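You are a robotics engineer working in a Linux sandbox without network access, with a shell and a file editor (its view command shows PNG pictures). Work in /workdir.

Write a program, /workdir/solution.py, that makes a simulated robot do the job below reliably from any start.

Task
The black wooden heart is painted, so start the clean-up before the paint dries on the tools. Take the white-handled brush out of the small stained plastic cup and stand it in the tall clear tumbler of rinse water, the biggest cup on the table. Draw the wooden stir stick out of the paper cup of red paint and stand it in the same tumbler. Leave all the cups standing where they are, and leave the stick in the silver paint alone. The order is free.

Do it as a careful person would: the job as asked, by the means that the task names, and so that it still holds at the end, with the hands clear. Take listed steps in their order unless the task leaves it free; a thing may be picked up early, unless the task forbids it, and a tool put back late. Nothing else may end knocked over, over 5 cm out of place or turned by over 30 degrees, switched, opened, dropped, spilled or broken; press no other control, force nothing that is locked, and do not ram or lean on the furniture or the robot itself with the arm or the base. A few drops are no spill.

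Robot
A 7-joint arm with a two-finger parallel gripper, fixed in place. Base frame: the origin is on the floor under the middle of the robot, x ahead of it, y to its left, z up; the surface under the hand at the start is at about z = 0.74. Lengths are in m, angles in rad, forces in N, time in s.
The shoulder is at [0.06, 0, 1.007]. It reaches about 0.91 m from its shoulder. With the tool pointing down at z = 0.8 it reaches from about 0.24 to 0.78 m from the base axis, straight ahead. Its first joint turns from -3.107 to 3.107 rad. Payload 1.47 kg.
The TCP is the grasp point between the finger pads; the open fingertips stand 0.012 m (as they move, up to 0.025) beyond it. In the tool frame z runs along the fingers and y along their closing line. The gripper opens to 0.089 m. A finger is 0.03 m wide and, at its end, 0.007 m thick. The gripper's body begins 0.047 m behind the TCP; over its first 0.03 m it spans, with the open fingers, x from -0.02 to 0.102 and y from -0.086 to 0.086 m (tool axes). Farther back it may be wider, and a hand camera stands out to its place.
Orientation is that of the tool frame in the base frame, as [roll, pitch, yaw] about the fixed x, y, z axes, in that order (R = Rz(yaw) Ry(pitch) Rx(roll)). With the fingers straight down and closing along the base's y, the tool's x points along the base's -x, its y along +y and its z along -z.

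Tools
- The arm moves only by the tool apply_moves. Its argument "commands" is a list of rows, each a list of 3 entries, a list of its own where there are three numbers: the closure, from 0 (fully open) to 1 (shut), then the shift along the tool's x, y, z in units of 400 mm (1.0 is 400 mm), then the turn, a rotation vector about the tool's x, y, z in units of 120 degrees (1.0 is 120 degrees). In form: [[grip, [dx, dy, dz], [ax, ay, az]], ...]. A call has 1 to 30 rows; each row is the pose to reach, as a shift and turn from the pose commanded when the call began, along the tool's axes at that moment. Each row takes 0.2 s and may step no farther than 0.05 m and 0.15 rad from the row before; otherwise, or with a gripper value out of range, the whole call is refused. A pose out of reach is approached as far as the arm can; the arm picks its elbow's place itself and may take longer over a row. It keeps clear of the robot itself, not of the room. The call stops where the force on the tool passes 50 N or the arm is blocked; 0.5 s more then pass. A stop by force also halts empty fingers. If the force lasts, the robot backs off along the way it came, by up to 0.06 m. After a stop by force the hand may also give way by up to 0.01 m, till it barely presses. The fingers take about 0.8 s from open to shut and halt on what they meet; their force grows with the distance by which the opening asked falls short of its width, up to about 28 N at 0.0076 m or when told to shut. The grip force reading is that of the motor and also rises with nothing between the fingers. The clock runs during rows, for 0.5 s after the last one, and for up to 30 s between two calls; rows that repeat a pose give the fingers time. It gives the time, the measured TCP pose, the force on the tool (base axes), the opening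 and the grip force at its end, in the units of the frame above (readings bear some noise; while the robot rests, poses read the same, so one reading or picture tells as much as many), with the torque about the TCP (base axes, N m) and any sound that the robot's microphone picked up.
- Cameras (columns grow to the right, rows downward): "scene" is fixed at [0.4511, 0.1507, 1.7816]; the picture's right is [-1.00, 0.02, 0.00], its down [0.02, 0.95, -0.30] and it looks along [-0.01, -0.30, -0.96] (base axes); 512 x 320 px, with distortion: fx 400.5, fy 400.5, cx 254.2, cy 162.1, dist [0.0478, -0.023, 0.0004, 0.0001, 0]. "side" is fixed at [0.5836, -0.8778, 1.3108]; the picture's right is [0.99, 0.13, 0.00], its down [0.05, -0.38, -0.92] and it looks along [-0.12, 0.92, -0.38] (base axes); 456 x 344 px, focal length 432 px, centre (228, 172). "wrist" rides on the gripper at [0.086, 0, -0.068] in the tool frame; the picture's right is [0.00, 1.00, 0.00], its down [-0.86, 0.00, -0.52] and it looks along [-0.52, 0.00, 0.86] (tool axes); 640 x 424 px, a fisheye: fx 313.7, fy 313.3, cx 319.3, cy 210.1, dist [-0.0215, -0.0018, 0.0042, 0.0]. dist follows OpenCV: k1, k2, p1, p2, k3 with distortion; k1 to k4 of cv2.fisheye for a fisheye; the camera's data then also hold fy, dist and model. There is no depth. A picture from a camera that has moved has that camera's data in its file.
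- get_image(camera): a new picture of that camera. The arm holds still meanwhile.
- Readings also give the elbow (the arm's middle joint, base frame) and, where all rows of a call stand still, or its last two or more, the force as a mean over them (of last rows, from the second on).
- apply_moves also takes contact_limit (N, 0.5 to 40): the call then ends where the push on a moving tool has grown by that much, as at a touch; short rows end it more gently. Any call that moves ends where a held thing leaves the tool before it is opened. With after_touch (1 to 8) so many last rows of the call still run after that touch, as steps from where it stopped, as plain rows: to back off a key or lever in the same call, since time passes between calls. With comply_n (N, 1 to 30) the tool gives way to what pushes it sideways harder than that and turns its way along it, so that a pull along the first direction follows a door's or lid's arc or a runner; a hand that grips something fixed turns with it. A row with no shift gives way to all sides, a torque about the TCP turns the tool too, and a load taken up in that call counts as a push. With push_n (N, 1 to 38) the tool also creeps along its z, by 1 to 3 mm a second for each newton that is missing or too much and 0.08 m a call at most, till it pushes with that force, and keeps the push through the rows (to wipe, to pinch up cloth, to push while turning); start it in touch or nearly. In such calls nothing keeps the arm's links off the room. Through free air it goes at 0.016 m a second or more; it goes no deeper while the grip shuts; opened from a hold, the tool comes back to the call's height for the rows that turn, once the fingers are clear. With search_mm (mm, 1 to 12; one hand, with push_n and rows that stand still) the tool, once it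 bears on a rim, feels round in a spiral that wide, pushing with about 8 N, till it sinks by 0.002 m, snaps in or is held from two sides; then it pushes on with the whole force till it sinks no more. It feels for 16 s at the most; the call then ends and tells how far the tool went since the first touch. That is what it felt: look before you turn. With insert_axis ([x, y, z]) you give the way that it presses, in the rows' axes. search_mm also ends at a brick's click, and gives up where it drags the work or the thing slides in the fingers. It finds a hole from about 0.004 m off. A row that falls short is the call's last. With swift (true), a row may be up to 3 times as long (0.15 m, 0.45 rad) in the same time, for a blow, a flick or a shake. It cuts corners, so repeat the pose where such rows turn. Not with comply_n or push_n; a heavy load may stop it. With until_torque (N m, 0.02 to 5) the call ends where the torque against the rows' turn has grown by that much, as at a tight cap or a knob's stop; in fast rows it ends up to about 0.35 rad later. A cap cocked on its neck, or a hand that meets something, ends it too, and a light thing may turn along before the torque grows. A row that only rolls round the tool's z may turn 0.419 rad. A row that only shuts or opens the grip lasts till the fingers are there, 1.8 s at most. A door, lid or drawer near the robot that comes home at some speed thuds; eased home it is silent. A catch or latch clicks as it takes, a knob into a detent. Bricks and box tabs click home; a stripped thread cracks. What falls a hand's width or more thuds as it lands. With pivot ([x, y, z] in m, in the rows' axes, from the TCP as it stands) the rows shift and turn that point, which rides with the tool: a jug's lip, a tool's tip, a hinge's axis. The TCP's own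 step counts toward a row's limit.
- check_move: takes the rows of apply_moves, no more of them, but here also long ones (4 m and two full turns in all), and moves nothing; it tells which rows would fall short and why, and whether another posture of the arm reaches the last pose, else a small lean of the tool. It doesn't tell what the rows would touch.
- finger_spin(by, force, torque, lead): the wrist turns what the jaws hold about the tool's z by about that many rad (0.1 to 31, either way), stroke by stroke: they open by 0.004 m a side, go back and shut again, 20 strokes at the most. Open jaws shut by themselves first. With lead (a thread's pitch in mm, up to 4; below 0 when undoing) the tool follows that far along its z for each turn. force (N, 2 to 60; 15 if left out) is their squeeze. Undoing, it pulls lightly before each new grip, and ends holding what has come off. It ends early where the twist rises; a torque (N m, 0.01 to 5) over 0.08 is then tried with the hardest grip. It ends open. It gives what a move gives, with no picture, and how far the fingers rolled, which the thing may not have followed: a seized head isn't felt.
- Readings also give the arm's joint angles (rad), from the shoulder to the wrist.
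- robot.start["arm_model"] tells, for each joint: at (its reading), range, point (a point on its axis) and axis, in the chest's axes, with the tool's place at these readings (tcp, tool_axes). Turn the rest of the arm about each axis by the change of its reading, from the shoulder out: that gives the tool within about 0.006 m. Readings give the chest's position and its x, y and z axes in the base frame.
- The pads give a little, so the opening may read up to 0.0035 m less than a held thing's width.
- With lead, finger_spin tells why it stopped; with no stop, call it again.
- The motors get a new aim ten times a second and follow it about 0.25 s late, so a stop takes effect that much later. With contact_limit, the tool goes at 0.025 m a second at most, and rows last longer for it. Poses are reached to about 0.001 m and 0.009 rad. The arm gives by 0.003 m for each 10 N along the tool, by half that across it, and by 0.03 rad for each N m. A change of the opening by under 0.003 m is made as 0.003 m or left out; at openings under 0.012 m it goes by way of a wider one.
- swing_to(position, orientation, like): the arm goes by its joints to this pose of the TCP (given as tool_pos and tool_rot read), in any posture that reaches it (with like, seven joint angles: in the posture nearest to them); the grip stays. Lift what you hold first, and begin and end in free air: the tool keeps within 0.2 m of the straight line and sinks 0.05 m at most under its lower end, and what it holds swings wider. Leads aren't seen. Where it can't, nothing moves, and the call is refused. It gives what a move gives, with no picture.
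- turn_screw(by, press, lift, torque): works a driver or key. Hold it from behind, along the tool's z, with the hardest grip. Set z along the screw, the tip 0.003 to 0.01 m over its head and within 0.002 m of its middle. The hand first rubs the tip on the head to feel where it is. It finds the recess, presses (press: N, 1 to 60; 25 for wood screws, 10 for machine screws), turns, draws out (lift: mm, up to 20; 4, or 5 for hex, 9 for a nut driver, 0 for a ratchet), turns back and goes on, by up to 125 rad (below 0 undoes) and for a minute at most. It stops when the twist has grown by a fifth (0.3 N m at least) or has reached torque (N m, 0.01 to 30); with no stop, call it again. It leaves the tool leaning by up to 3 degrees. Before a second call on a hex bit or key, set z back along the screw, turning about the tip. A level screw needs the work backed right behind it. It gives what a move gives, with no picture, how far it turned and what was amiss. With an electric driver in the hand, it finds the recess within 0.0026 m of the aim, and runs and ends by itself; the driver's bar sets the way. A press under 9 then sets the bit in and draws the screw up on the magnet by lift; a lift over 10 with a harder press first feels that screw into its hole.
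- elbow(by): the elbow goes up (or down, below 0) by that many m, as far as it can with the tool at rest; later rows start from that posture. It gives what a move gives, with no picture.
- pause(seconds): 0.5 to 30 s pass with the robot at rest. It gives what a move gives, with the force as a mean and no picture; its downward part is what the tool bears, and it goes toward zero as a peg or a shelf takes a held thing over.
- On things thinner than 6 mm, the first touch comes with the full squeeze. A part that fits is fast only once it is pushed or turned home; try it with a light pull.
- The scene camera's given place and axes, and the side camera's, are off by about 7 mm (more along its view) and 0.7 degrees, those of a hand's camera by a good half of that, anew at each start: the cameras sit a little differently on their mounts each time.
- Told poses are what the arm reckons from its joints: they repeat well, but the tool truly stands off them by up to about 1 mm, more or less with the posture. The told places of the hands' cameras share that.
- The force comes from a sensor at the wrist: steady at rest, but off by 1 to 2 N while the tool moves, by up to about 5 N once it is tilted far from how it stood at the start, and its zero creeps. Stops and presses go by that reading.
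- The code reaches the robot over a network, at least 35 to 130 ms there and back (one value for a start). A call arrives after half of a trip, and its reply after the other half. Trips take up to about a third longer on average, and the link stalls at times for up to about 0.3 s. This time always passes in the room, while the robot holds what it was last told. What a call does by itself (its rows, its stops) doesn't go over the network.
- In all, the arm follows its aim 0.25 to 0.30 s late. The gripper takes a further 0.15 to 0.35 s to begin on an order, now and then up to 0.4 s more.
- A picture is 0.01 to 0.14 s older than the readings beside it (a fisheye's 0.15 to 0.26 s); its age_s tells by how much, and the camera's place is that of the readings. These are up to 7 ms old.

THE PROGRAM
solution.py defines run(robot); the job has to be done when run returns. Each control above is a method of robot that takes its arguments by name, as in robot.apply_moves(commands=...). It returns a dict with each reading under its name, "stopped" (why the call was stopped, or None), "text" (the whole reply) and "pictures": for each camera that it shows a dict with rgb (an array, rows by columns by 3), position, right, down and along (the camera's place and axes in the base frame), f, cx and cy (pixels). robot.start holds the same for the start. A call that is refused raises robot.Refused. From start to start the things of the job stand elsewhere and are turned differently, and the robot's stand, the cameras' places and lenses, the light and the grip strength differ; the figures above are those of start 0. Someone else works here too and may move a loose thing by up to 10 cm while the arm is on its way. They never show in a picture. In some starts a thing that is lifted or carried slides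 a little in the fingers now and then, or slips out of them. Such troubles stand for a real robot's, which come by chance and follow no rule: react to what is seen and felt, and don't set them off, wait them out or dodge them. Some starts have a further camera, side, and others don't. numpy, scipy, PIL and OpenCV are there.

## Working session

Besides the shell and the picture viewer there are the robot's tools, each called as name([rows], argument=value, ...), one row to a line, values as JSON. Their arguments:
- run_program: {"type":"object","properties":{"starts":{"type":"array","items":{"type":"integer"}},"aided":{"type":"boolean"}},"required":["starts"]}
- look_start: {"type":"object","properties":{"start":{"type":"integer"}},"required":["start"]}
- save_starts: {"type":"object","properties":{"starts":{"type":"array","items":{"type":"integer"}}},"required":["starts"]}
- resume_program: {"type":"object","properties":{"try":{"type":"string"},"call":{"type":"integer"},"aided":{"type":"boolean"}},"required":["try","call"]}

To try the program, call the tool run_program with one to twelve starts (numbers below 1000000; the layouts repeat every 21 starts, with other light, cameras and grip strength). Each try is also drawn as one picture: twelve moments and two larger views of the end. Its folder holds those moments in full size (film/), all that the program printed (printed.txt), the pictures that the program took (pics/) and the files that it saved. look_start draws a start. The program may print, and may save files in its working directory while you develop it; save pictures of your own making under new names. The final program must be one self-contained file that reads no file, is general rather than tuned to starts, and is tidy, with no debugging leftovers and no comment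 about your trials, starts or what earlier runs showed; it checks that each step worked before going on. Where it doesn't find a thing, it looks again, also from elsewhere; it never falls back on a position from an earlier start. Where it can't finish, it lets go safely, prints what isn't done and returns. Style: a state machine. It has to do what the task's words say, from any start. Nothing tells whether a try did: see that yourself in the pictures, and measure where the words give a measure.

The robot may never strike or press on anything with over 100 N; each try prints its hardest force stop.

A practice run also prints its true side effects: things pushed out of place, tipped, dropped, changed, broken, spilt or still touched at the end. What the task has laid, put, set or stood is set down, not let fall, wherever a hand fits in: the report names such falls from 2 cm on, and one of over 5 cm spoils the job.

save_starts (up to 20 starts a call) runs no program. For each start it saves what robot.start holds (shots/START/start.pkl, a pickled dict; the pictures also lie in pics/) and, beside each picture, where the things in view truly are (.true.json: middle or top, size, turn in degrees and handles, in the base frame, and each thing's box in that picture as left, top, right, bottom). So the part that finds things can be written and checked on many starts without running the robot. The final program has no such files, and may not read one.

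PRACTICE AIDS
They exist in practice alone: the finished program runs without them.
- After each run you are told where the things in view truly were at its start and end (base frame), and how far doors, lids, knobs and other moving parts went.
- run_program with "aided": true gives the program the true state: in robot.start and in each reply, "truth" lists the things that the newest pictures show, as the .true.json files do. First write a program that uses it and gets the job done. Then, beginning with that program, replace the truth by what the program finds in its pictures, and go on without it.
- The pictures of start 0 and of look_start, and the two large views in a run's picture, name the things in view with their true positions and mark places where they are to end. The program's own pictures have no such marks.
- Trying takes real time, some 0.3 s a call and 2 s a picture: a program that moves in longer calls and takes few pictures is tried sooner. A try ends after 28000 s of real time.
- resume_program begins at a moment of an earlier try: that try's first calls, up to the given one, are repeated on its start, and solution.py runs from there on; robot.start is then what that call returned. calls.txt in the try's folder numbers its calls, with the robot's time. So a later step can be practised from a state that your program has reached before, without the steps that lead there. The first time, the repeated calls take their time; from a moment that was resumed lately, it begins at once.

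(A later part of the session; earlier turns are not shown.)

run_program(starts=[151,162,163,170,156], aided=true)

```text
start 151: the program ran to its end; ended at 75 s after 35 calls; force stops 0; side effects: none; picture: runs/048_start151/film.png
truly, at the start (base frame, m): art brush middle [0.822, -0.067, 0.814], turned 179.0 degrees; rinse cup middle [0.229, -0.063, 0.795], turned 163.0 degrees; red stir stick middle [0.577, -0.154, 0.791], turned -20.0 degrees; gold paint flip lid middle [0.532, -0.354, 0.836], turned to -0.0 degrees (shut 0.0, open 150.0); gold paint cap middle [0.532, -0.354, 0.824], turned -1.0 degrees; pearl paint flip lid middle [0.557, -0.298, 0.836], turned to -0.0 degrees (shut 0.0, open 150.0)
truly, at the end (base frame, m): art brush middle [0.822, -0.067, 0.814], turned 179.0 degrees; rinse cup middle [0.229, -0.063, 0.795], turned 163.0 degrees; red stir stick middle [0.324, -0.172, 0.741], turned -45.0 degrees; pearl paint flip lid middle [0.557, -0.298, 0.836], turned to -0.0 degrees (shut 0.0, open 150.0); pearl paint cap middle [0.557, -0.298, 0.824], turned -5.0 degrees; red paint tube middle [0.623, -0.04, 0.83], turned 173.0 degrees; red paint cup middle [0.585, -0.139, 0.768], turned -6.0 degrees; gold paint flip lid middle [0.532, -0.354, 0.836], turned to -0.0 degrees (shut 0.0, open 150.0); gold paint cap middle [0.532, -0.354, 0.824], turned -1.0 degrees; pearl paint bottle middle [0.557, -0.298, 0.784], turned -5.0 degrees; texture paste tube middle [0.68, -0.011, 0.837], turned 169.0 degrees; gold paint bottle middle [0.532, -0.354, 0.784], turned -1.0 degrees; gold paint cup middle [0.647, -0.158, 0.768], turned -10.0 degrees; tube cap middle [0.623, -0.04, 0.751], turned 173.0 degrees; tube cap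 middle [0.68, -0.011, 0.754], turned 169.0 degrees; silver stir stick middle [0.732, -0.096, 0.791], turned 87.0 degrees
truly, parts that move: gold paint flip lid turns from 0 (shut) to 150 (open) degrees: -0 at the start, -0 to -0 on the way, -0 at the end; pearl paint flip lid turns from 0 (shut) to 150 (open) degrees: -0 at the start, -0 to -0 on the way, -0 at the end
NOT DONE: the stir stick is not seen standing in the tumbler.
NOT DONE: the brush is not seen standing in the tumbler.

start 162: the program ran to its end; ended at 66 s after 31 calls; force stops 0; side effects: red stick is still touched; picture: runs/048_start162/film.png
truly, at the start (base frame, m): art brush middle [0.872, -0.067, 0.814], turned 179.0 degrees; rinse cup middle [0.424, -0.132, 0.795], turned 4.0 degrees; red stir stick middle [0.627, -0.154, 0.791], turned -20.0 degrees; red paint tube middle [0.673, -0.04, 0.83], turned 173.0 degrees
truly, at the end (base frame, m): art brush middle [0.872, -0.067, 0.814], turned 179.0 degrees; rinse cup middle [0.424, -0.132, 0.795], turned 4.0 degrees; red stir stick middle [0.559, -0.159, 1.01], turned 62.0 degrees; pearl paint flip lid middle [0.607, -0.298, 0.836], turned to -0.0 degrees (shut 0.0, open 150.0); pearl paint cap middle [0.607, -0.298, 0.824], turned -5.0 degrees; gold paint flip lid middle [0.582, -0.354, 0.836], turned to -0.0 degrees (shut 0.0, open 150.0); gold paint cap middle [0.582, -0.354, 0.824], turned -1.0 degrees; red paint tube middle [0.673, -0.04, 0.83], turned 173.0 degrees; red paint cup middle [0.636, -0.139, 0.768], turned -7.0 degrees; pearl paint bottle middle [0.607, -0.298, 0.784], turned -5.0 degrees; gold paint cup middle [0.697, -0.158, 0.768], turned -10.0 degrees; gold paint bottle middle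 [0.582, -0.354, 0.784], turned -1.0 degrees; texture paste tube middle [0.73, -0.011, 0.837], turned 169.0 degrees; tube cap middle [0.673, -0.04, 0.751], turned 173.0 degrees; silver stir stick middle [0.782, -0.096, 0.791], turned 87.0 degrees; silver paint cup middle [0.764, -0.095, 0.768], turned -14.0 degrees
truly, parts that move: pearl paint flip lid turns from 0 (shut) to 150 (open) degrees: -0 at the start, -0 to -0 on the way, -0 at the end; gold paint flip lid turns from 0 (shut) to 150 (open) degrees: -0 at the start, -0 to -0 on the way, -0 at the end
NOT DONE: the stir stick is not seen standing in the tumbler.
NOT DONE: the brush is not seen standing in the tumbler.

start 163: the program ran to its end; ended at 205 s after 65 calls; force stops 0; side effects: none; picture: runs/048_start163/film.png
truly, at the start (base frame, m): art brush middle [0.822, -0.117, 0.814], turned 179.0 degrees; rinse cup middle [0.321, -0.151, 0.795], turned -2.0 degrees; red stir stick middle [0.577, -0.204, 0.791], turned -20.0 degrees; red paint tube middle [0.623, -0.09, 0.83], turned 173.0 degrees; red paint cup middle [0.585, -0.189, 0.768], turned -6.0 degrees; texture paste tube middle [0.68, -0.061, 0.837], turned 169.0 degrees; pearl paint flip lid middle [0.557, -0.348, 0.836], turned to -0.0 degrees (shut 0.0, open 150.0); tube cap middle [0.623, -0.09, 0.751], turned 173.0 degrees; pearl paint cap middle [0.557, -0.348, 0.824], turned -5.0 degrees
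truly, at the end (base frame, m): art brush middle [0.822, -0.117, 0.814], turned 179.0 degrees; rinse cup middle [0.321, -0.151, 0.795], turned -2.0 degrees; red stir stick middle [0.42, -0.243, 0.741], turned -28.0 degrees; pearl paint flip lid middle [0.557, -0.348, 0.836], turned to -0.0 degrees (shut 0.0, open 150.0); pearl paint cap middle [0.557, -0.348, 0.824], turned -5.0 degrees; gold paint flip lid middle [0.532, -0.404, 0.836], turned to -0.0 degrees (shut 0.0, open 150.0); red paint tube middle [0.623, -0.09, 0.83], turned 173.0 degrees; gold paint cap middle [0.532, -0.404, 0.824], turned -1.0 degrees; red paint cup middle [0.585, -0.188, 0.768], turned -5.0 degrees; pearl paint bottle middle [0.557, -0.348, 0.784], turned -5.0 degrees; gold paint cup middle [0.647, -0.208, 0.768], turned -10.0 degrees; gold paint bottle middle [0.532, -0.404, 0.784], turned -1.0 degrees; texture paste tube middle [0.68, -0.061, 0.837], turned 169.0 degrees; tube cap middle [0.623, -0.09, 0.751], turned 173.0 degrees; silver stir stick middle [0.732, -0.146, 0.791], turned 87.0 degrees; silver paint cup middle [0.714, -0.145, 0.768], turned -14.0 degrees
truly, parts that move: pearl paint flip lid turns from 0 (shut) to 150 (open) degrees: -0 at the start, -0 to -0 on the way, -0 at the end; gold paint flip lid turns from 0 (shut) to 150 (open) degrees: -0 at the start, -0 to -0 on the way, -0 at the end
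NOT DONE: the stir stick is not seen standing in the tumbler.
NOT DONE: the brush is not seen standing in the tumbler.

start 170: the program ran to its end; ended at 687 s after 260 calls; force stops 0; side effects: none; picture: runs/048_start170/film.png
truly, at the start (base frame, m): art brush middle [0.872, -0.067, 0.814], turned 179.0 degrees; rinse cup middle [0.294, -0.139, 0.795], turned 117.0 degrees; red stir stick middle [0.627, -0.154, 0.791], turned -20.0 degrees; red paint tube middle [0.673, -0.04, 0.83], turned 173.0 degrees; pearl paint flip lid middle [0.607, -0.298, 0.836], turned to -0.0 degrees (shut 0.0, open 150.0); pearl paint cap middle [0.607, -0.298, 0.824], turned -5.0 degrees; red paint cup middle [0.635, -0.139, 0.768], turned -6.0 degrees; gold paint flip lid middle [0.582, -0.354, 0.836], turned to -0.0 degrees (shut 0.0, open 150.0); gold paint cap middle [0.582, -0.354, 0.824], turned -1.0 degrees; pearl paint bottle middle [0.607, -0.298, 0.784], turned -5.0 degrees; texture paste tube middle [0.73, -0.011, 0.837], turned 169.0 degrees; tube cap middle [0.673, -0.04, 0.751], turned 173.0 degrees; gold paint cup middle [0.697, -0.158, 0.768], turned -10.0 degrees; gold paint bottle middle [0.582, -0.354, 0.784], turned -1.0 degrees
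truly, at the end (base frame, m): art brush middle [0.878, -0.068, 0.814], turned -171.0 degrees; rinse cup middle [0.294, -0.139, 0.795], turned 117.0 degrees; red stir stick middle [0.532, -0.144, 0.745], turned 10.0 degrees; pearl paint flip lid middle [0.607, -0.298, 0.836], turned to -0.0 degrees (shut 0.0, open 150.0); gold paint flip lid middle [0.582, -0.354, 0.836], turned to -0.0 degrees (shut 0.0, open 150.0); pearl paint cap middle [0.607, -0.298, 0.824], turned -5.0 degrees; gold paint cap middle [0.582, -0.354, 0.824], turned -1.0 degrees; pearl paint bottle middle [0.607, -0.298, 0.784], turned -5.0 degrees; gold paint bottle middle [0.582, -0.354, 0.784], turned -1.0 degrees; red paint cup middle [0.635, -0.139, 0.768], turned -6.0 degrees
truly, parts that move: pearl paint flip lid turns from 0 (shut) to 150 (open) degrees: -0 at the start, -0 to -0 on the way, -0 at the end; gold paint flip lid turns from 0 (shut) to 150 (open) degrees: -0 at the start, -0 to -0 on the way, -0 at the end
The stir stick slipped out of the fingers; looking for it.
Leaving the stir stick: too many attempts.
NOT DONE: the stir stick is not seen standing in the tumbler.
NOT DONE: the brush is not seen standing in the tumbler.

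start 156: the program ran to its end; ended at 103 s after 38 calls; force stops 0; side effects: none; picture: runs/048_start156/film.png
truly, at the start (base frame, m): art brush middle [0.822, -0.017, 0.814], turned 179.0 degrees; rinse cup middle [0.266, -0.061, 0.795], turned 17.0 degrees; red stir stick middle [0.577, -0.104, 0.791], turned -20.0 degrees; gold paint flip lid middle [0.532, -0.304, 0.836], turned to -0.0 degrees (shut 0.0, open 150.0); gold paint cap middle [0.532, -0.304, 0.824], turned -1.0 degrees; pearl paint flip lid middle [0.557, -0.248, 0.836], turned to -0.0 degrees (shut 0.0, open 150.0); pearl paint cap middle [0.557, -0.248, 0.824], turned -5.0 degrees; gold paint bottle middle [0.532, -0.304, 0.784], turned -1.0 degrees; pearl paint bottle middle [0.557, -0.248, 0.784], turned -5.0 degrees
truly, at the end (base frame, m): art brush middle [0.822, -0.017, 0.814], turned 179.0 degrees; rinse cup middle [0.266, -0.061, 0.795], turned 17.0 degrees; red stir stick middle [0.449, -0.17, 0.746], turned 22.0 degrees; pearl paint flip lid middle [0.557, -0.248, 0.836], turned to -0.0 degrees (shut 0.0, open 150.0); pearl paint cap middle [0.557, -0.248, 0.824], turned -5.0 degrees; gold paint flip lid middle [0.532, -0.304, 0.836], turned to -0.0 degrees (shut 0.0, open 150.0); gold paint cap middle [0.532, -0.304, 0.824], turned -1.0 degrees; red paint tube middle [0.623, 0.01, 0.83], turned 173.0 degrees; red paint cup middle [0.585, -0.089, 0.768], turned -6.0 degrees; pearl paint bottle middle [0.557, -0.248, 0.784], turned -5.0 degrees; gold paint bottle middle [0.532, -0.304, 0.784], turned -1.0 degrees; gold paint cup middle [0.647, -0.108, 0.768], turned -10.0 degrees; texture paste tube middle [0.68, 0.039, 0.837], turned 169.0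 degrees; tube cap middle [0.623, 0.01, 0.751], turned 173.0 degrees; silver stir stick middle [0.732, -0.046, 0.791], turned 87.0 degrees; silver paint cup middle [0.714, -0.045, 0.768], turned -14.0 degrees
truly, parts that move: gold paint flip lid turns from 0 (shut) to 150 (open) degrees: -0 at the start, -0 to -0 on the way, -0 at the end; pearl paint flip lid turns from 0 (shut) to 150 (open) degrees: -0 at the start, -0 to -0 on the way, -0 at the end
NOT DONE: the stir stick is not seen standing in the tumbler.
NOT DONE: the brush is not seen standing in the tumbler.
```

```bash
cd /workdir; grep "SHUTTLE\|left the" runs/048_*/dbg.txt | cut -c1-260
```

```text
runs/048_start151/dbg.txt:    #35 apply 74.5 [0.3713, -0.1127, 1.0518] [-0.6, -0.5, 0.1, 2.3, 0.2, 1.4, -1.4] 0.0073 [-0.5, 0.4, 0.0] stopped in row 13: the held thing left the tool; the commanded pose is now the measured one 
runs/048_start151/dbg.txt:SHUTTLE stir stick 1 0:9.5/[5, 43] OUT
runs/048_start156/dbg.txt:    #38 apply 103.3 [0.453, -0.1161, 1.053] [-0.4, -0.2, -0.1, 2.1, 0.3, 1.3, -1.7] 0.0081 [-0.5, 0.5, 0.4] stopped in row 17: the held thing left the tool; the commanded pose is now the measured one 
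runs/048_start156/dbg.txt:SHUTTLE stir stick 5 0:9.6/[7, 47] 3:9.6/[4, 55] OUT
runs/048_start162/dbg.txt:SHUTTLE stir stick 2 0:9.5/[10, 45] OUT
runs/048_start163/dbg.txt:    #65 apply 205.4 [0.4334, -0.1949, 1.052] [-0.5, -0.2, -0.1, 2.0, 0.3, 1.3, -1.4] 0.0081 [0.1, -1.1, -0.3] stopped in row 8: the held thing left the tool; the commanded pose is now the measured one 
runs/048_start163/dbg.txt:SHUTTLE stir stick 9 0:9.6/[6, 48] 3:9.6/[3, 54] 7:9.6/[1, 62] OUT
runs/048_start170/dbg.txt:    #24 apply 51.5 [0.4514, -0.1631, 1.053] [-0.6, -0.2, 0.0, 2.1, 0.3, 1.3, -1.3] 0.0072 [-0.4, 0.1, 0.0] stopped in row 14: the held thing left the tool; the commanded pose is now the measured one 
runs/048_start170/dbg.txt:SHUTTLE brush 19 0:8.8/[199, 208] 3:8.8/[198, 206] 7:8.8/[200, 208] 10:8.8/[195, 208] 13:8.8/[201, 208] 16:8.8/[200, 203] 19:8.8/[199, 207]
```

```bash
cd /workdir && ls && ls dev src && wc -l src/*.py && cat src/20_arm.py
```

```text
dev
pics
runs
shots
solution.py
src
start0
v
dev:
a.py
b.py
base.py
bench.py
build.py
c.py
collect.py
common.py
d.py
dragtest.py
drop_collect.py
e.py
e5.py
e6.py
e7.py
ed.py
f.py
fake.py
g.py
h.py
l.py
mkconf.py
peek.py
pinch.py
pinch2.py
pinch3.py
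probe.py
rp.py
s.sh
shim.py
shuttle.py
slides.py
slip.py
slip2.py
slip3.py
slip4.py
solution_v1.py
solution_v2.py
solution_v4.py
src_015
src_pinchshift
src_v1
src_v2
src_v3
src_v4
t.py
t10.py
t11.py
t12.py
t13.py
t14.py
t15.py
t16.py
t17.py
t18.py
t19.py
t2.py
t20.py
t21.py
t22.py
t23.py
t3.py
t4.py
t5.py
t6.py
t7.py
t8.py
t9.py
u1.py
u2.py
u3.py
u4.py
u5.py

src:
10_geom.py
20_arm.py
30_view.py
40_find.py
50_plan.py
60_job.py
   99 src/10_geom.py
   88 src/20_arm.py
  145 src/30_view.py
  306 src/40_find.py
  207 src/50_plan.py
  345 src/60_job.py
 1190 total
# ----- Moving the arm -----

BRISK, GENTLE = 0.04, 0.012  # the longest steps of a move


class Arm:
    """Moves of the tool in the base frame, each checked against the readings."""

    def __init__(self, robot):
        self.robot = robot
        self.reading = robot.start
        self.kin = Kinematics(robot.start)
        self.opening = min(self.width, OPEN_WIDTH)  # as last asked
        self.pace = BRISK

    pos = property(lambda self: np.array(self.reading["tool_pos"], float))
    rot = property(lambda self: Rotation.from_euler("xyz", self.reading["tool_rot"]).as_matrix())
    joints = property(lambda self: np.array(self.reading["joint angles"], float))
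    width = property(lambda self: self.reading["grip_width"])

    def row(self, pos, rot):
        shift = self.rot.T @ (pos - self.pos) / 0.4
        spin = Rotation.from_matrix(self.rot.T @ rot).as_rotvec() / np.radians(120)
        return [1 - self.opening / OPEN_WIDTH, shift.tolist(), spin.tolist()]

    def command(self, control, **arguments):
        """Run one of the robot's controls and keep its readings; False if it is refused."""
        try:
            self.reading = control(**arguments)
        except self.robot.Refused:
            return False
        return True

    def is_at(self, pos, rot):
        return np.linalg.norm(self.pos - pos) < 0.005 and angle_between(self.rot, rot) < 0.04

    def move(self, poses, step=BRISK, **options):
        """Go through the poses in straight lines; True if the last one is reached."""
        path = between((self.pos, self.rot), poses, min(step, self.pace), 3 * self.pace)
        for first in range(0, len(path), 30):
            part = path[first:first + 30]
            accepted = self.command(self.robot.apply_moves, commands=[self.row(*pose) for pose in part], **options)
            if not accepted or self.reading["stopped"] or not self.is_at(*part[-1]):
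                return False
        return True

    def can_move(self, poses):
        try:
            return "would fall short" not in self.robot.check_move(commands=[self.row(*pose) for pose in poses])
        except self.robot.Refused:
            return False

    def swing(self, pos, rot, like):
        """Go by the joints through free air, into the posture nearest to the given one."""
        angles = Rotation.from_matrix(rot).as_euler("xyz").tolist()
        self.command(self.robot.swing_to, position=pos.tolist(), orientation=angles, like=like.tolist())
        return self.is_at(pos, rot)

    def travel(self, pos, rot):
        """Swing to a pose in an upright posture, by way of one halfway if need be; True if it is reached."""
        like = self.kin.posture(pos, rot)
        if like is None:
            return False
        if self.swing(pos, rot, like):
            return True
        halfway = (self.joints + like) / 2
        via, via_rot, _, _ = self.kin.forward(halfway)
        via[2] = max(via[2], pos[2], self.pos[2])
        return np.abs(like - halfway).max() > 0.7 and self.swing(via, via_rot, halfway) and self.swing(pos, rot, like)

    def set_opening(self, opening, pace=BRISK):
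        """Move the fingers, and set the pace that suits their hold."""
        self.opening, self.pace = opening, pace
        self.command(self.robot.apply_moves, commands=[self.row(self.pos, self.rot)] * 2)

    def is_holding(self):
        return self.width > self.opening + 0.0007


def between(start, poses, step, turn_step):
    """The way from start through the poses, cut into short steps."""
    path, (p0, r0) = [], start
    for p1, r1 in poses:
        spin = Rotation.from_matrix(r0.T @ r1).as_rotvec()
        n = int(max(1, np.ceil(np.linalg.norm(p1 - p0) / step), np.ceil(np.linalg.norm(spin) / turn_step)))
        path += [(p0 + (p1 - p0) * k / n, r0 @ turn(spin, k / n)) for k in range(1, n + 1)]
        p0, r0 = p1, r1
    return path
```

```bash
cd /workdir && cat src/60_job.py
```

```text
# ----- The job -----

class State(Enum):
    SURVEY = auto()
    CHOOSE = auto()
    LOCATE = auto()
    APPROACH = auto()
    DRAG = auto()
    GRASP = auto()
    DRAW = auto()
    CARRY = auto()
    LOWER = auto()
    RELEASE = auto()
    CONFIRM = auto()
    PUT_BACK = auto()
    FINISHED = auto()


# Camera stations over the table: bearing from the robot (degrees), distance of the camera and of its aim.
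STATIONS = [[(0, 0.42, 0.42), (10, 0.73, 0.77), (-15, 0.74, 0.77), (-40, 0.54, 0.57)],
            [(-35, 0.74, 0.80), (-65, 0.62, 0.66), (-45, 0.40, 0.36)],
            [(35, 0.40, 0.36), (60, 0.60, 0.63), (32, 0.72, 0.78)]]
STATION_HEIGHT, CLOSE_HEIGHT = TABLE + 0.47, TABLE + 0.38
LIMITS = {State.SURVEY: 5, State.LOCATE: 12, State.GRASP: 5, State.CARRY: 14}


class Job:
    """The state machine: each state is a method that returns the next state."""

    def __init__(self, robot):
        self.robot, self.arm = robot, Arm(robot)
        self.todo, self.done = [STICK, BRUSH], []
        self.visits = Counter()
        self.mount_shift = None
        self.views, self.rods, self.tumbler = [], {}, None
        self.pick = self.place = self.held = None
        self.touches, self.doubted, self.blocked = [], [], []
        self.earlier = {}  # for each tool that has slipped out, the pictures from before
        self.resurveyed = False  # whether the tumbler has been found anew since the tool in turn was first grasped

    kind = property(lambda self: self.todo[0])

    def run(self):
        state = State.SURVEY
        while state is not State.FINISHED:
            self.visits[state] += 1
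            if self.visits[state] > LIMITS.get(state, 40):
                state = self.give_up("too many attempts")
            else:
                state = getattr(self, state.name.lower())()
        self.rise()
        for kind in (STICK, BRUSH):
            print(f"The {kind.name} stands in the tumbler." if kind in self.done
                  else f"NOT DONE: the {kind.name} is not seen standing in the tumbler.")

    # States

    def survey(self):
        """Look over the table, from more and more places, till the tumbler and the tool in turn are found."""
        self.views = []
        for stations, least in zip(STATIONS, (SURE, LIKELY, POSSIBLE)):
            for bearing, distance, aim in stations:
                outward = heading(np.radians(bearing))
                self.look_from(distance * outward + STATION_HEIGHT * UP, aim * outward + TABLE * UP)
            if not self.views:
                continue
            self.calibrate()
            if not self.held:
                for kind in self.todo:
                    self.rods[kind] = find_rod(kind, self.views, WORKSPACE, least, doubted=self.doubted,
                                               earlier=self.earlier.get(kind))
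            if self.rods[self.kind] and self.find_tumbler():
                self.resurveyed = self.visits[State.GRASP] > 0
                return State.CARRY if self.held else State.LOCATE
        return self.give_up("the tumbler is not found" if self.rods.get(self.kind) else "it is not found")

    def choose(self):
        """Turn to the next tool."""
        self.visits.clear()
        self.resurveyed = False
        if not self.todo:
            return State.FINISHED
        return State.LOCATE if self.tumbler is not None and self.rods.get(self.kind) else State.SURVEY

    def locate(self):
        """Measure the tool from close by, from both sides of the plane that it leans in."""
        guess = self.rods[self.kind]
        if guess.stands_in(self.tumbler):
            return State.CONFIRM
        views, area = self.inspect(guess.middle, guess.axis, (110, -110)), around(guess.middle, 0.16)
        rod = find_rod(self.kind, views, area, LIKELY, guess, earlier=self.earlier.get(self.kind)) if views else None
        if rod is None:
            self.doubted.append(guess)
            return State.SURVEY
        self.rods[self.kind] = rod
        return State.LOCATE if np.linalg.norm(rod.top - guess.top) > 0.02 else State.APPROACH

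    def approach(self):
        """Bring the open fingers before the tool's end and see that it is still there."""
        arm, rod = self.arm, self.rods[self.kind]
        picks = list(islice(pick_options(rod, self.tumbler, self.blocked, self.clutter_round(rod), arm.kin), 5))
        firm = picks and -picks[0].rot[:, 2] @ rod.axis > np.cos(np.radians(FIRM_SLANT + 12))
        if rod.lies and rod.kind.flat and not firm and self.visits[State.DRAG] < 2:
            return State.DRAG
        for pick in picks:
            way = [(pos, pick.rot) for pos in (pick.ready, pick.grasp, pick.drawn, pick.lifted)]
            if self.travel(pick.hover, pick.rot) and arm.can_move(way):
                break
        else:
            return self.give_up("it is out of reach")
        arm.set_opening(GRASP_OPENING)
        if not self.reach_in(pick, pick.ready, step=0.04):
            return State.LOCATE
        shift, score = find_shift(rod, self.look())
        tolerance = 0.01 if self.visits[State.APPROACH] == 1 else 0.018  # an offset that recurs is the camera's own
        if score < (POSSIBLE if rod.lies else LIKELY) or np.linalg.norm(shift) > tolerance:
            return State.LOCATE
        across = pick.rot[:, 1] * (shift @ pick.rot[:, 1])
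        self.pick, self.rods[self.kind] = pick.shifted(across), rod.transformed(across)
        return State.GRASP

    def drag(self):
        """Draw a fallen, flat tool under the shut fingertips to where there is room to take it."""
        arm, rod = self.arm, self.rods[self.kind]
        clutter = self.clutter_round(rod)
        shifts = roomy_shifts(rod, self.tumbler, self.earlier.get(self.kind, []) + self.views, clutter, arm.kin)
        for drag in islice(drag_options(rod, shifts, self.tumbler, clutter, arm.kin), 5):
            if np.linalg.norm(drag.end - drag.touch) < 0.02:
                break
            if self.travel(drag.hover, drag.rot) and arm.can_move([(drag.touch, drag.rot), (drag.end, drag.rot)]):
                arm.set_opening(0)
                if arm.move([(drag.touch + 0.012 * UP, drag.rot)], step=0.005, contact_limit=3):
                    self.press_down(drag.touch, drag.rot, 0.003)
                    arm.move([(at_height(drag.end, arm.pos[2]), drag.rot)], step=0.008)
                    self.rods[self.kind] = rod.transformed((arm.pos - drag.touch) * (1, 1, 0))
                return State.LOCATE
        return State.APPROACH

    def grasp(self):
        """Slip the fingers round the tool's end, shut them and feel that it is between them."""
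        arm, pick, rod = self.arm, self.pick, self.rods[self.kind]
        if self.reach_in(pick, pick.ready, step=0.025) and self.reach_in(pick, pick.grasp, step=0.012):
            if rod.lies:
                self.press_down(pick.grasp, pick.rot, 0.002)
            for opening in (PINCH_OPENING, 0) if rod.lies and rod.kind.flat else (0,):
                arm.set_opening(opening, GENTLE)
                if arm.is_holding():
                    self.held = rod.transformed(-arm.rot.T @ arm.pos, arm.rot.T)
                    return State.DRAW
            arm.set_opening(GRASP_OPENING)
        arm.move([(pick.ready, pick.rot)], step=0.02)
        return State.LOCATE

    def draw(self):
        """Draw the tool out, clear of its cup's rim, and lift it over everything on the table."""
        arm, pick = self.arm, self.pick
        if arm.move([(pick.drawn, pick.rot)], step=0.012):
            arm.move([(pick.lifted, pick.rot)], step=0.03)
        self.touches = []
        return State.CARRY if arm.is_holding() else self.lost()

    def carry(self):
        """Bring the tool over the tumbler and see that the tumbler is still there."""
        arm = self.arm
        self.rise()
        clutter = Clutter(self.views, self.tumbler)
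        clutter.clear([self.tumbler], RIM_RADIUS + 0.03, TABLE)
        taken = [p for kind in self.done for p in self.rods[kind].line()[::2]] + self.touches
        for place in islice(place_options(self.held, self.tumbler, taken, clutter, arm.kin, arm.rot), 8):
            glance = glance_pose(place.hover, place.rot, self.tumbler + RIM_HEIGHT / 2 * UP)
            way = [glance, (place.hover, place.rot), (place.down, place.rot)]
            arrived = arm.can_move(way) and arm.move(way[:1])
            if not arrived and arm.is_holding():
                arrived = self.travel(*way[0]) and arm.can_move(way[1:])
            if not arm.is_holding():
                return self.lost()
            if arrived:
                break
        else:
            return self.give_up("the tumbler is out of reach") if self.resurveyed else State.SURVEY
        self.place = place
        return self.check_tumbler() or State.LOWER

    def lower(self):
        """Lower the tool into the tumbler by touch, till it stands on the bottom."""
        arm, rot = self.arm, self.place.rot
        if not arm.move([(self.place.hover, rot), (self.place.entry, rot)], step=0.03):
            return State.CARRY if arm.is_holding() else self.lost()
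        detour = self.check_tumbler()
        if detour:
            return detour
        entry, down = self.place.entry, self.place.down
        if arm.move([(entry, rot), (down + 0.028 * UP, rot)], step=0.005, contact_limit=2.5):
            arm.move([(down, rot)], step=0.002, contact_limit=2.5)
        if not arm.is_holding():
            return self.lost()
        foot, short = self.held.transformed(arm.pos, arm.rot).foot, arm.pos[2] - down[2]
        again = any(abs(foot[2] - touch[2]) < 0.003 for touch in self.touches)
        self.touches.append(foot)
        if short > (0.05 if again else 0.024):
            return State.CARRY
        return self.check_tumbler() or State.RELEASE

    def release(self):
        """Open just wide enough to free the tool, and leave straight upward."""
        arm = self.arm
        arm.set_opening(RELEASE_OPENING)
        self.rods[self.kind], self.held = self.held.transformed(arm.pos, arm.rot), None
        arm.move([(arm.pos + 0.06 * UP, arm.rot)], step=0.012)
        return State.CONFIRM

    def confirm(self):
        """See from three sides that the tool stands in the tumbler."""
        views = self.inspect(self.tumbler + RIM_HEIGHT / 2 * UP, self.rods[self.kind].axis, (60, 180, -60))
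        seen = views and self.accept_tumbler(*follow_tumbler(views, self.tumbler))
        rod = find_standing(self.kind, views, self.tumbler) if seen else None
        if rod is None:
            return State.SURVEY
        self.rods[self.kind] = rod
        self.done.append(self.todo.pop(0))
        return State.CHOOSE

    def put_back(self):
        """Return the held tool to where it came from, or else set it down right here, and let go."""
        arm, pick = self.arm, self.pick
        if self.travel(pick.lifted, pick.rot) and arm.move([(pick.drawn, pick.rot)], step=0.02):
            arm.move([(pick.grasp, pick.rot)], step=0.003, contact_limit=2.5)
        else:
            arm.move([(at_height(arm.pos, TABLE), arm.rot)], step=0.003, contact_limit=2.5)
        arm.set_opening(GRASP_OPENING)
        arm.move([(arm.pos - 0.05 * arm.rot[:, 2], arm.rot)], step=0.02)
        self.held = None
        return State.CHOOSE

    # Transitions shared by several states

    def lost(self):
        """The tool has left the fingers: it has to be found anew, in the tumbler or elsewhere."""
        print(f"The {self.kind.name} slipped out of the fingers; looking for it.")
        self.earlier.setdefault(self.kind, list(self.views))
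        self.held, self.visits[State.DRAG] = None, 0
        return State.CONFIRM

    def check_tumbler(self):
        """Look at the tumbler; None if it is still there, or is merely hidden after a new survey has found it."""
        foot, score = follow_tumbler([self.look()], self.tumbler)
        shift = foot - self.tumbler
        slight = np.linalg.norm(shift) < 0.012
        if not self.accept_tumbler(foot, score, least=0.3 if slight else 0.52):
            return None if self.resurveyed else State.SURVEY
        self.place = self.place.shifted(shift)
        return None if slight else State.CARRY

    def give_up(self, reason):
        print(f"Leaving the {self.todo.pop(0).name}: {reason}.")
        return State.PUT_BACK if self.held else State.CHOOSE

    # Moving and looking

    def rise(self):
        arm = self.arm
        height = carry_height(self.held.kind) if self.held else TRAVEL_HEIGHT
        if arm.pos[2] < height - 0.005:
            arm.move([(at_height(arm.pos, height), arm.rot)], step=0.03)

    def travel(self, pos, rot):
        """Go to a pose high over the table."""
        self.rise()
        return self.arm.travel(pos, rot)

    def reach_in(self, pick, pos, step):
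        """Go to a place of a pick, by touch if the tool lies low between the cups; a blocked pick is noted."""
        options = dict(step=0.005, contact_limit=3) if self.rods[self.kind].lies else dict(step=step)
        arrived = self.arm.move([(pos, pick.rot)], **options)
        if not arrived:
            self.blocked.append(pick)
        return arrived

    def press_down(self, pos, rot, give):
        """Feel for the table just under a place and bear on it lightly, by the arm's give."""
        arm = self.arm
        arm.move([(pos - 0.01 * UP, rot)], step=0.001, contact_limit=2.5)
        arm.move([(arm.pos - give * UP, rot)], step=0.001)

    def clutter_round(self, rod):
        """What is in the way round a tool, apart from the tool itself."""
        clutter = Clutter(self.views, rod.top)
        clutter.clear(rod.line(), 0.012 + 0.025 * rod.axis[2], min(rod.top[2] - 0.04, TABLE + 0.065))
        clutter.fill([self.tumbler], RIM_RADIUS + 0.01, TABLE + RIM_HEIGHT + 0.01)
        return clutter

    def look(self):
        picture = self.robot.get_image(camera="wrist")["pictures"]["wrist"]
        shift = np.zeros(3) if self.mount_shift is None else self.mount_shift
        return View(picture, self.arm.pos, self.arm.rot, self.arm.width, shift)

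    def look_from(self, eye, target):
        """Add a picture from the eye's place, or from as near to it as the arm gets."""
        self.rise()
        if not self.held and self.arm.width < OPEN_WIDTH - 0.005:
            self.arm.set_opening(OPEN_WIDTH)
        if any(self.arm.travel(*pose) for pose in look_options(eye, target, self.arm.kin)):
            self.views.append(self.look())

    def inspect(self, target, lean, bearings):
        """Close pictures of a target from bearings (degrees) counted from a direction; none if fewer than two."""
        count = len(self.views)
        above = at_height(target, STATION_HEIGHT if self.held else CLOSE_HEIGHT)
        eyes = above + 0.1 * heading(np.arctan2(lean[1], lean[0]) + np.radians(bearings))
        for eye in sorted(eyes, key=lambda eye: np.linalg.norm(eye - self.arm.pos)):
            self.look_from(eye, target)
        return self.views[count:] if len(self.views) > count + 1 else []

    def calibrate(self):
        """Correct the camera's place by where the open fingertips show in the pictures."""
        if self.mount_shift is None and not self.held:
            self.mount_shift = find_mount_shift(self.views)
            if self.mount_shift is not None:
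                self.views = [View(v.picture, v.pos, v.rot, v.opening, self.mount_shift) for v in self.views]

    def find_tumbler(self):
        """Find the tumbler in the pictures so far, with a closer look where they leave doubt."""
        found = find_tumblers(self.views, WORKSPACE)
        if self.tumbler is not None:
            found = sorted(found + [(self.tumbler, 0.3)], key=lambda place: -place[1])
        for foot, score in found:
            views = self.inspect(foot + RIM_HEIGHT / 2 * UP, foot, (50, -50)) if 0.22 < score < 0.45 else []
            if views:
                foot, score = follow_tumbler(views, foot)
            if self.accept_tumbler(foot, score):
                return True
        return False

    def accept_tumbler(self, foot, score, least=0.42):
        """Note a place of the tumbler, and of what stands in it, if its score suffices."""
        if score < least:
            return False
        for kind in self.done:
            self.rods[kind] = self.rods[kind].transformed(foot - self.tumbler)
        self.tumbler = foot
        return True


def run(robot):
    Job(robot).run()
```

```bash
cd /workdir && cat src/10_geom.py src/30_view.py
```

```text
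"""Stand the red paint's stir stick and the white-handled brush in the tumbler of rinse water.

The wrist camera looks over the table from several places. The tumbler is found by the circles of its rim and its
water, each tool as a line in space on which the pictures agree. A state machine (Job) then takes the tools in
turn: it measures one from close by, draws it out by its clean end, lowers it into the tumbler by touch, lets go
and looks whether it stands there. A step that fails leads back to looking. Lengths are in m, in the base frame.
"""
from collections import Counter
from dataclasses import dataclass, replace
from enum import Enum, auto
from functools import cached_property
from itertools import islice

import cv2
import numpy as np
from scipy import ndimage, optimize
from scipy.spatial.transform import Rotation


# ----- Geometry -----

TABLE = 0.74
UP = np.array([0.0, 0.0, 1.0])
OPEN_WIDTH = 0.089
WRIST_LENGTH = 0.25
CAMERA_IN_TOOL = np.array([0.086, 0.0, -0.068])


def unit(v):
    v = np.asarray(v, float)
    return v / np.maximum(np.linalg.norm(v, axis=-1, keepdims=True), 1e-12)


def turn(axis, angle):
    return Rotation.from_rotvec(np.asarray(axis, float) * angle).as_matrix()


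def frame(z, x_hint):
    """Rotation matrix with the given z axis and its x axis as near to x_hint as can be."""
    z = unit(z)
    x = unit(x_hint - z * np.dot(x_hint, z))
    return np.column_stack([x, np.cross(z, x), z])


def heading(angle):
    return np.stack([np.cos(angle), np.sin(angle), np.zeros_like(angle)], -1)


def angle_between(rot_a, rot_b):
    return np.arccos(np.clip((np.sum(rot_a * rot_b, axis=(-2, -1)) - 1) / 2, -1, 1))


class Kinematics:
    """The arm's chain, built from the model that the robot gives of itself."""

    def __init__(self, start):
        model = start["arm_model"]
        chest, axes = np.array(start["chest position"]), np.array(start["chest axes"]).T
        self.at = np.array(model["at"])
        self.low, self.high = np.array(model["range"]).T
        self.low[3] = 0.52  # a bent elbow keeps some reach in hand
        self.points = np.array(model["point"]) @ axes.T + chest
        self.axes = unit(np.array(model["axis"]) @ axes.T)
        self.tcp = axes @ model["tcp"] + chest
        self.tool = Rotation.from_matrix(axes @ np.array(model["tool_axes"]).T).as_matrix()

    def forward(self, q):
        """TCP position and rotation, and each joint's point and axis."""
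        steps = Rotation.from_rotvec(self.axes * (q - self.at)[:, None]).as_matrix()
        rot, shift, points, axes = np.eye(3), np.zeros(3), [], []
        for point, axis, step in zip(self.points, self.axes, steps):
            points.append(rot @ point + shift)
            axes.append(rot @ axis)
            rot = rot @ step
            shift = points[-1] - rot @ point
        return rot @ self.tcp + shift, rot @ self.tool, np.array(points), np.array(axes)

    def solve(self, pos, rot, q, margin=0.08):
        """Joint angles for a pose, reached from q with the elbow drawn upward; None if out of reach."""
        q = np.array(q, float)
        for _ in range(40):
            p, r, points, axes = self.forward(q)
            error = np.r_[pos - p, 0.3 * Rotation.from_matrix(rot @ r.T).as_rotvec()]
            if np.linalg.norm(error) < 5e-4:
                return q
            jacobian = np.vstack([np.cross(axes, p - points).T, 0.3 * axes.T])
            inverse = jacobian.T @ np.linalg.inv(jacobian @ jacobian.T + 2e-4 * np.eye(6))
            pull = np.array([0, 0, -2 * min(np.linalg.norm(error), 0.1) * q[2], 0, 0, 0, 0])
            step = inverse @ error + pull - inverse @ (jacobian @ pull)
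            q = np.clip(q + step / max(1, np.abs(step).max() / 0.4), self.low + margin, self.high - margin)
        return None

    def posture(self, pos, rot):
        """An upright posture for a pose, well inside the joints' ranges; None if there is none."""
        wrist = pos - WRIST_LENGTH * rot[:, 2]
        q = np.array([np.arctan2(wrist[1], wrist[0] - self.points[0][0]), 0, 0, 1.8, 0, 1.2, 0])
        twist = self.forward(q)[1].T @ rot
        q[6] = np.clip(np.arctan2(twist[1, 0] - twist[0, 1], twist[0, 0] + twist[1, 1]), -2.7, 2.7)
        return self.solve(pos, rot, q, margin=0.2)
# ----- The hand and its pictures -----

def fingertip_reach(opening):
    """How far the fingertips stand beyond the TCP; they swing on links as the gripper shuts."""
    return np.sqrt(0.055 ** 2 - (opening / 2 - 0.009) ** 2) - 0.030


def hand_boxes(opening):
    """The hand, wrist and camera as boxes in the tool frame, each (x from, to, y from, to, z from, to)."""
    gap, tip = opening / 2, fingertip_reach(opening)
    side = [(-0.015, 0.015, gap, gap + 0.007, tip - 0.012, tip),
            (-0.016, 0.016, gap, gap + 0.012, tip - 0.040, tip - 0.012),
            (-0.018, 0.018, gap, gap + 0.024, tip - 0.055, tip - 0.040),
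            (-0.019, 0.019, gap, gap + 0.036, tip - 0.070, tip - 0.052),
            (-0.020, 0.020, 0.0, 0.062 + 0.55 * gap, -0.100, -0.047)]
    mirrored = [(x0, x1, -y1, -y0, z0, z1) for x0, x1, y0, y1, z0, z1 in side]
    return side + mirrored + [(-0.030, 0.030, -0.055, 0.055, -0.100, -0.062),
                              (-0.040, 0.040, -0.055, 0.055, -0.250, -0.100),
                              (-0.065, -0.040, -0.030, 0.030, -0.145, -0.100),
                              (-0.075, 0.075, -0.075, 0.075, -0.300, -0.200),
                              (0.060, 0.110, -0.025, 0.025, -0.100, -0.047)]


def box_points(boxes, spacing):
    """Points on the faces of the boxes."""
    points = []
    for box in boxes:
        ticks = [np.linspace(a, b, 2 + int((b - a) / spacing)) for a, b in zip(box[::2], box[1::2])]
        grid = np.stack(np.meshgrid(*ticks, indexing="ij"), -1)
        inside = np.zeros(grid.shape[:3], bool)
        inside[1:-1, 1:-1, 1:-1] = True
        points.append(grid[~inside])
    return np.vstack(points)


def ramp(value, low, high):
    return np.clip((value - low) / (high - low), 0, 1)


def disc(diameter):
    return cv2.getStructuringElement(cv2.MORPH_ELLIPSE, (diameter, diameter))


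class View:
    """One picture of the wrist camera: its geometry, and maps of what the pixels look like."""

    def __init__(self, picture, pos, rot, opening, mount_shift=np.zeros(3)):
        self.picture, self.pos, self.rot, self.opening = picture, pos, rot, opening
        self.eye = np.array(picture["position"]) + rot @ mount_shift
        self.axes = np.array([picture["right"], picture["down"], picture["along"]], float)
        self.shape = picture["rgb"].shape[:2]

    def project(self, points):
        """Pixel columns and rows of points in the base frame."""
        camera = self.picture
        local = (np.float32(points) - np.float32(self.eye)) @ np.float32(self.axes.T)
        radius = np.hypot(local[..., 0], local[..., 1]) + 1e-9
        angle = np.arctan2(radius, local[..., 2])
        square = np.minimum(angle * angle, 2)
        k1, k2, k3, k4 = (float(k) for k in camera["dist"])
        scale = angle * (1 + square * (k1 + square * (k2 + square * (k3 + square * k4)))) / radius
        return (float(camera["cx"]) + float(camera["f"]) * scale * local[..., 0],
                float(camera["cy"]) + float(camera["fy"]) * scale * local[..., 1])

    def sample(self, image, points):
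        """Values of a map at points in the base frame; zero outside the picture."""
        cols, rows = self.project(points)
        pad = -cols.size % 1024
        maps = [np.pad(a.ravel(), (0, pad)).reshape(-1, 1024) for a in (cols, rows)]
        values = cv2.remap(image, *maps, cv2.INTER_LINEAR)
        return values.reshape(-1, *image.shape[2:])[:cols.size].reshape(cols.shape + image.shape[2:])

    @cached_property
    def seen(self):
        """1 where the picture shows the room, 0 on the hand and outside the lens's circle."""
        mask = np.zeros(self.shape, np.uint8)
        cv2.circle(mask, (int(self.picture["cx"]), int(self.picture["cy"])), int(1.02 * self.picture["f"]), 1, -1)
        mask[int(0.92 * self.shape[0]):] = 0
        for box in hand_boxes(self.opening)[:11]:
            corners = np.column_stack(self.project(self.pos + box_points([box], 1) @ self.rot.T))
            cv2.fillConvexPoly(mask, cv2.convexHull(np.round(corners).astype(np.int32)), 0)
        return cv2.erode(mask, disc(7)).astype(np.float32)

    @cached_property
    def colours(self):
        """Logarithms of brightness, red over green and green over blue, all zero for the table's paper."""
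        rgb = cv2.GaussianBlur(self.picture["rgb"].astype(np.float32), (0, 0), 0.7) + 6
        pixels = rgb[self.seen > 0][::5]
        level = pixels.mean(1)
        paper = np.median(pixels[level > 0.8 * np.percentile(level, 95)], axis=0)
        red, green, blue = np.log(rgb / paper).transpose(2, 0, 1)
        return np.log((rgb / paper).mean(2)), red - green, green - blue

    @cached_property
    def bare(self):
        """1 on wide, even, pale stretches of the picture and the shadows' edges between them: the bare table."""
        light, warm, yellow = self.colours
        slope = np.hypot(*np.gradient(cv2.GaussianBlur(light, (0, 0), 1.1)))
        pale = (light > -0.9) & (np.hypot(warm, yellow) < 0.3) & (self.seen > 0)
        labels = ndimage.label(cv2.morphologyEx(np.uint8(pale & (slope < 0.013)), cv2.MORPH_OPEN, disc(7)))[0]
        wide = np.float32((np.bincount(labels.ravel()) > 5000)[labels] & (labels > 0))
        return cv2.morphologyEx(wide, cv2.MORPH_CLOSE, disc(13)) * (pale & (slope < 0.026))

    @cached_property
    def stick_maps(self):
        """Channels: how wood-coloured a pixel is, whether it may be the stick's wood, or its red paint, and seen."""
        _, warm, yellow = self.colours
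        blue_cast = cv2.blur(cv2.morphologyEx(warm, cv2.MORPH_OPEN, disc(15)), (5, 5)).clip(-0.12, 0)
        warm = warm - blue_cast
        wood = 1.5 * np.clip(np.minimum(warm, yellow), 0, 0.3) * (1 - ramp(np.maximum(warm, yellow), 0.5, 0.75))
        red = ramp(warm - np.maximum(yellow, 0), 0.15, 0.5)
        return np.dstack([wood, ramp(wood, 0.03, 0.12), red, self.seen])

    @cached_property
    def brush_maps(self):
        """Channels: how bright a pixel is, whether it may be the white handle, or the thin black neck, and seen."""
        light, warm, yellow = self.colours
        grey = 1 - ramp(np.hypot(warm, yellow), 0.25, 0.45)
        thin = ramp(cv2.morphologyEx(np.exp(light), cv2.MORPH_BLACKHAT, disc(19)), 0.08, 0.22)
        return np.dstack([light, grey * ramp(light, -0.7, -0.35),
                          grey * thin * ramp(-light, 0.35, 0.8), self.seen])


def find_mount_shift(views):
    """How far the camera sits from its told place, from where the open fingertips appear; None if unseen."""
    view = views[0]
    darkness = 1 - ramp(np.exp(np.max([v.colours[0] for v in views], 0)), 0.3, 0.6)
    corners = np.array([[0.0145, side * (view.opening / 2 + 0.0035), 0.012] for side in (-1, 1)])
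    corners = view.pos + corners @ view.rot.T
    found = []
    for col, row in np.column_stack(view.project(corners)).astype(int):
        window = darkness[row - 45:row + 50, col - 60:col + 60]
        labels = ndimage.label(ndimage.binary_opening(window > 0.5, np.ones((3, 5))))[0]
        finger = labels == np.bincount(labels[-1], minlength=2)[1:].argmax() + 1
        top = finger.any(1).argmax()
        if top < 3 or not 6 <= finger[top + 2].sum() <= 28:
            return None
        tip = (window * ndimage.binary_dilation(finger, iterations=2))[top - 3:top + 4]
        middle = ndimage.center_of_mass(tip)[1]
        edge = top + 3.5 - tip[:, int(middle) - 2:int(middle) + 4].sum(0).mean()
        found.append((col - 60 + middle, row - 45 + edge))
    fit = optimize.least_squares(
        lambda shift: (np.column_stack(view.project(corners - view.rot @ shift)) - found).ravel(),
        np.full(3, 1e-3), diff_step=0.1, x_scale=1e-3)
    return fit.x if np.linalg.norm(fit.x) < 0.03 and np.abs(fit.fun).max() < 4 else None
```

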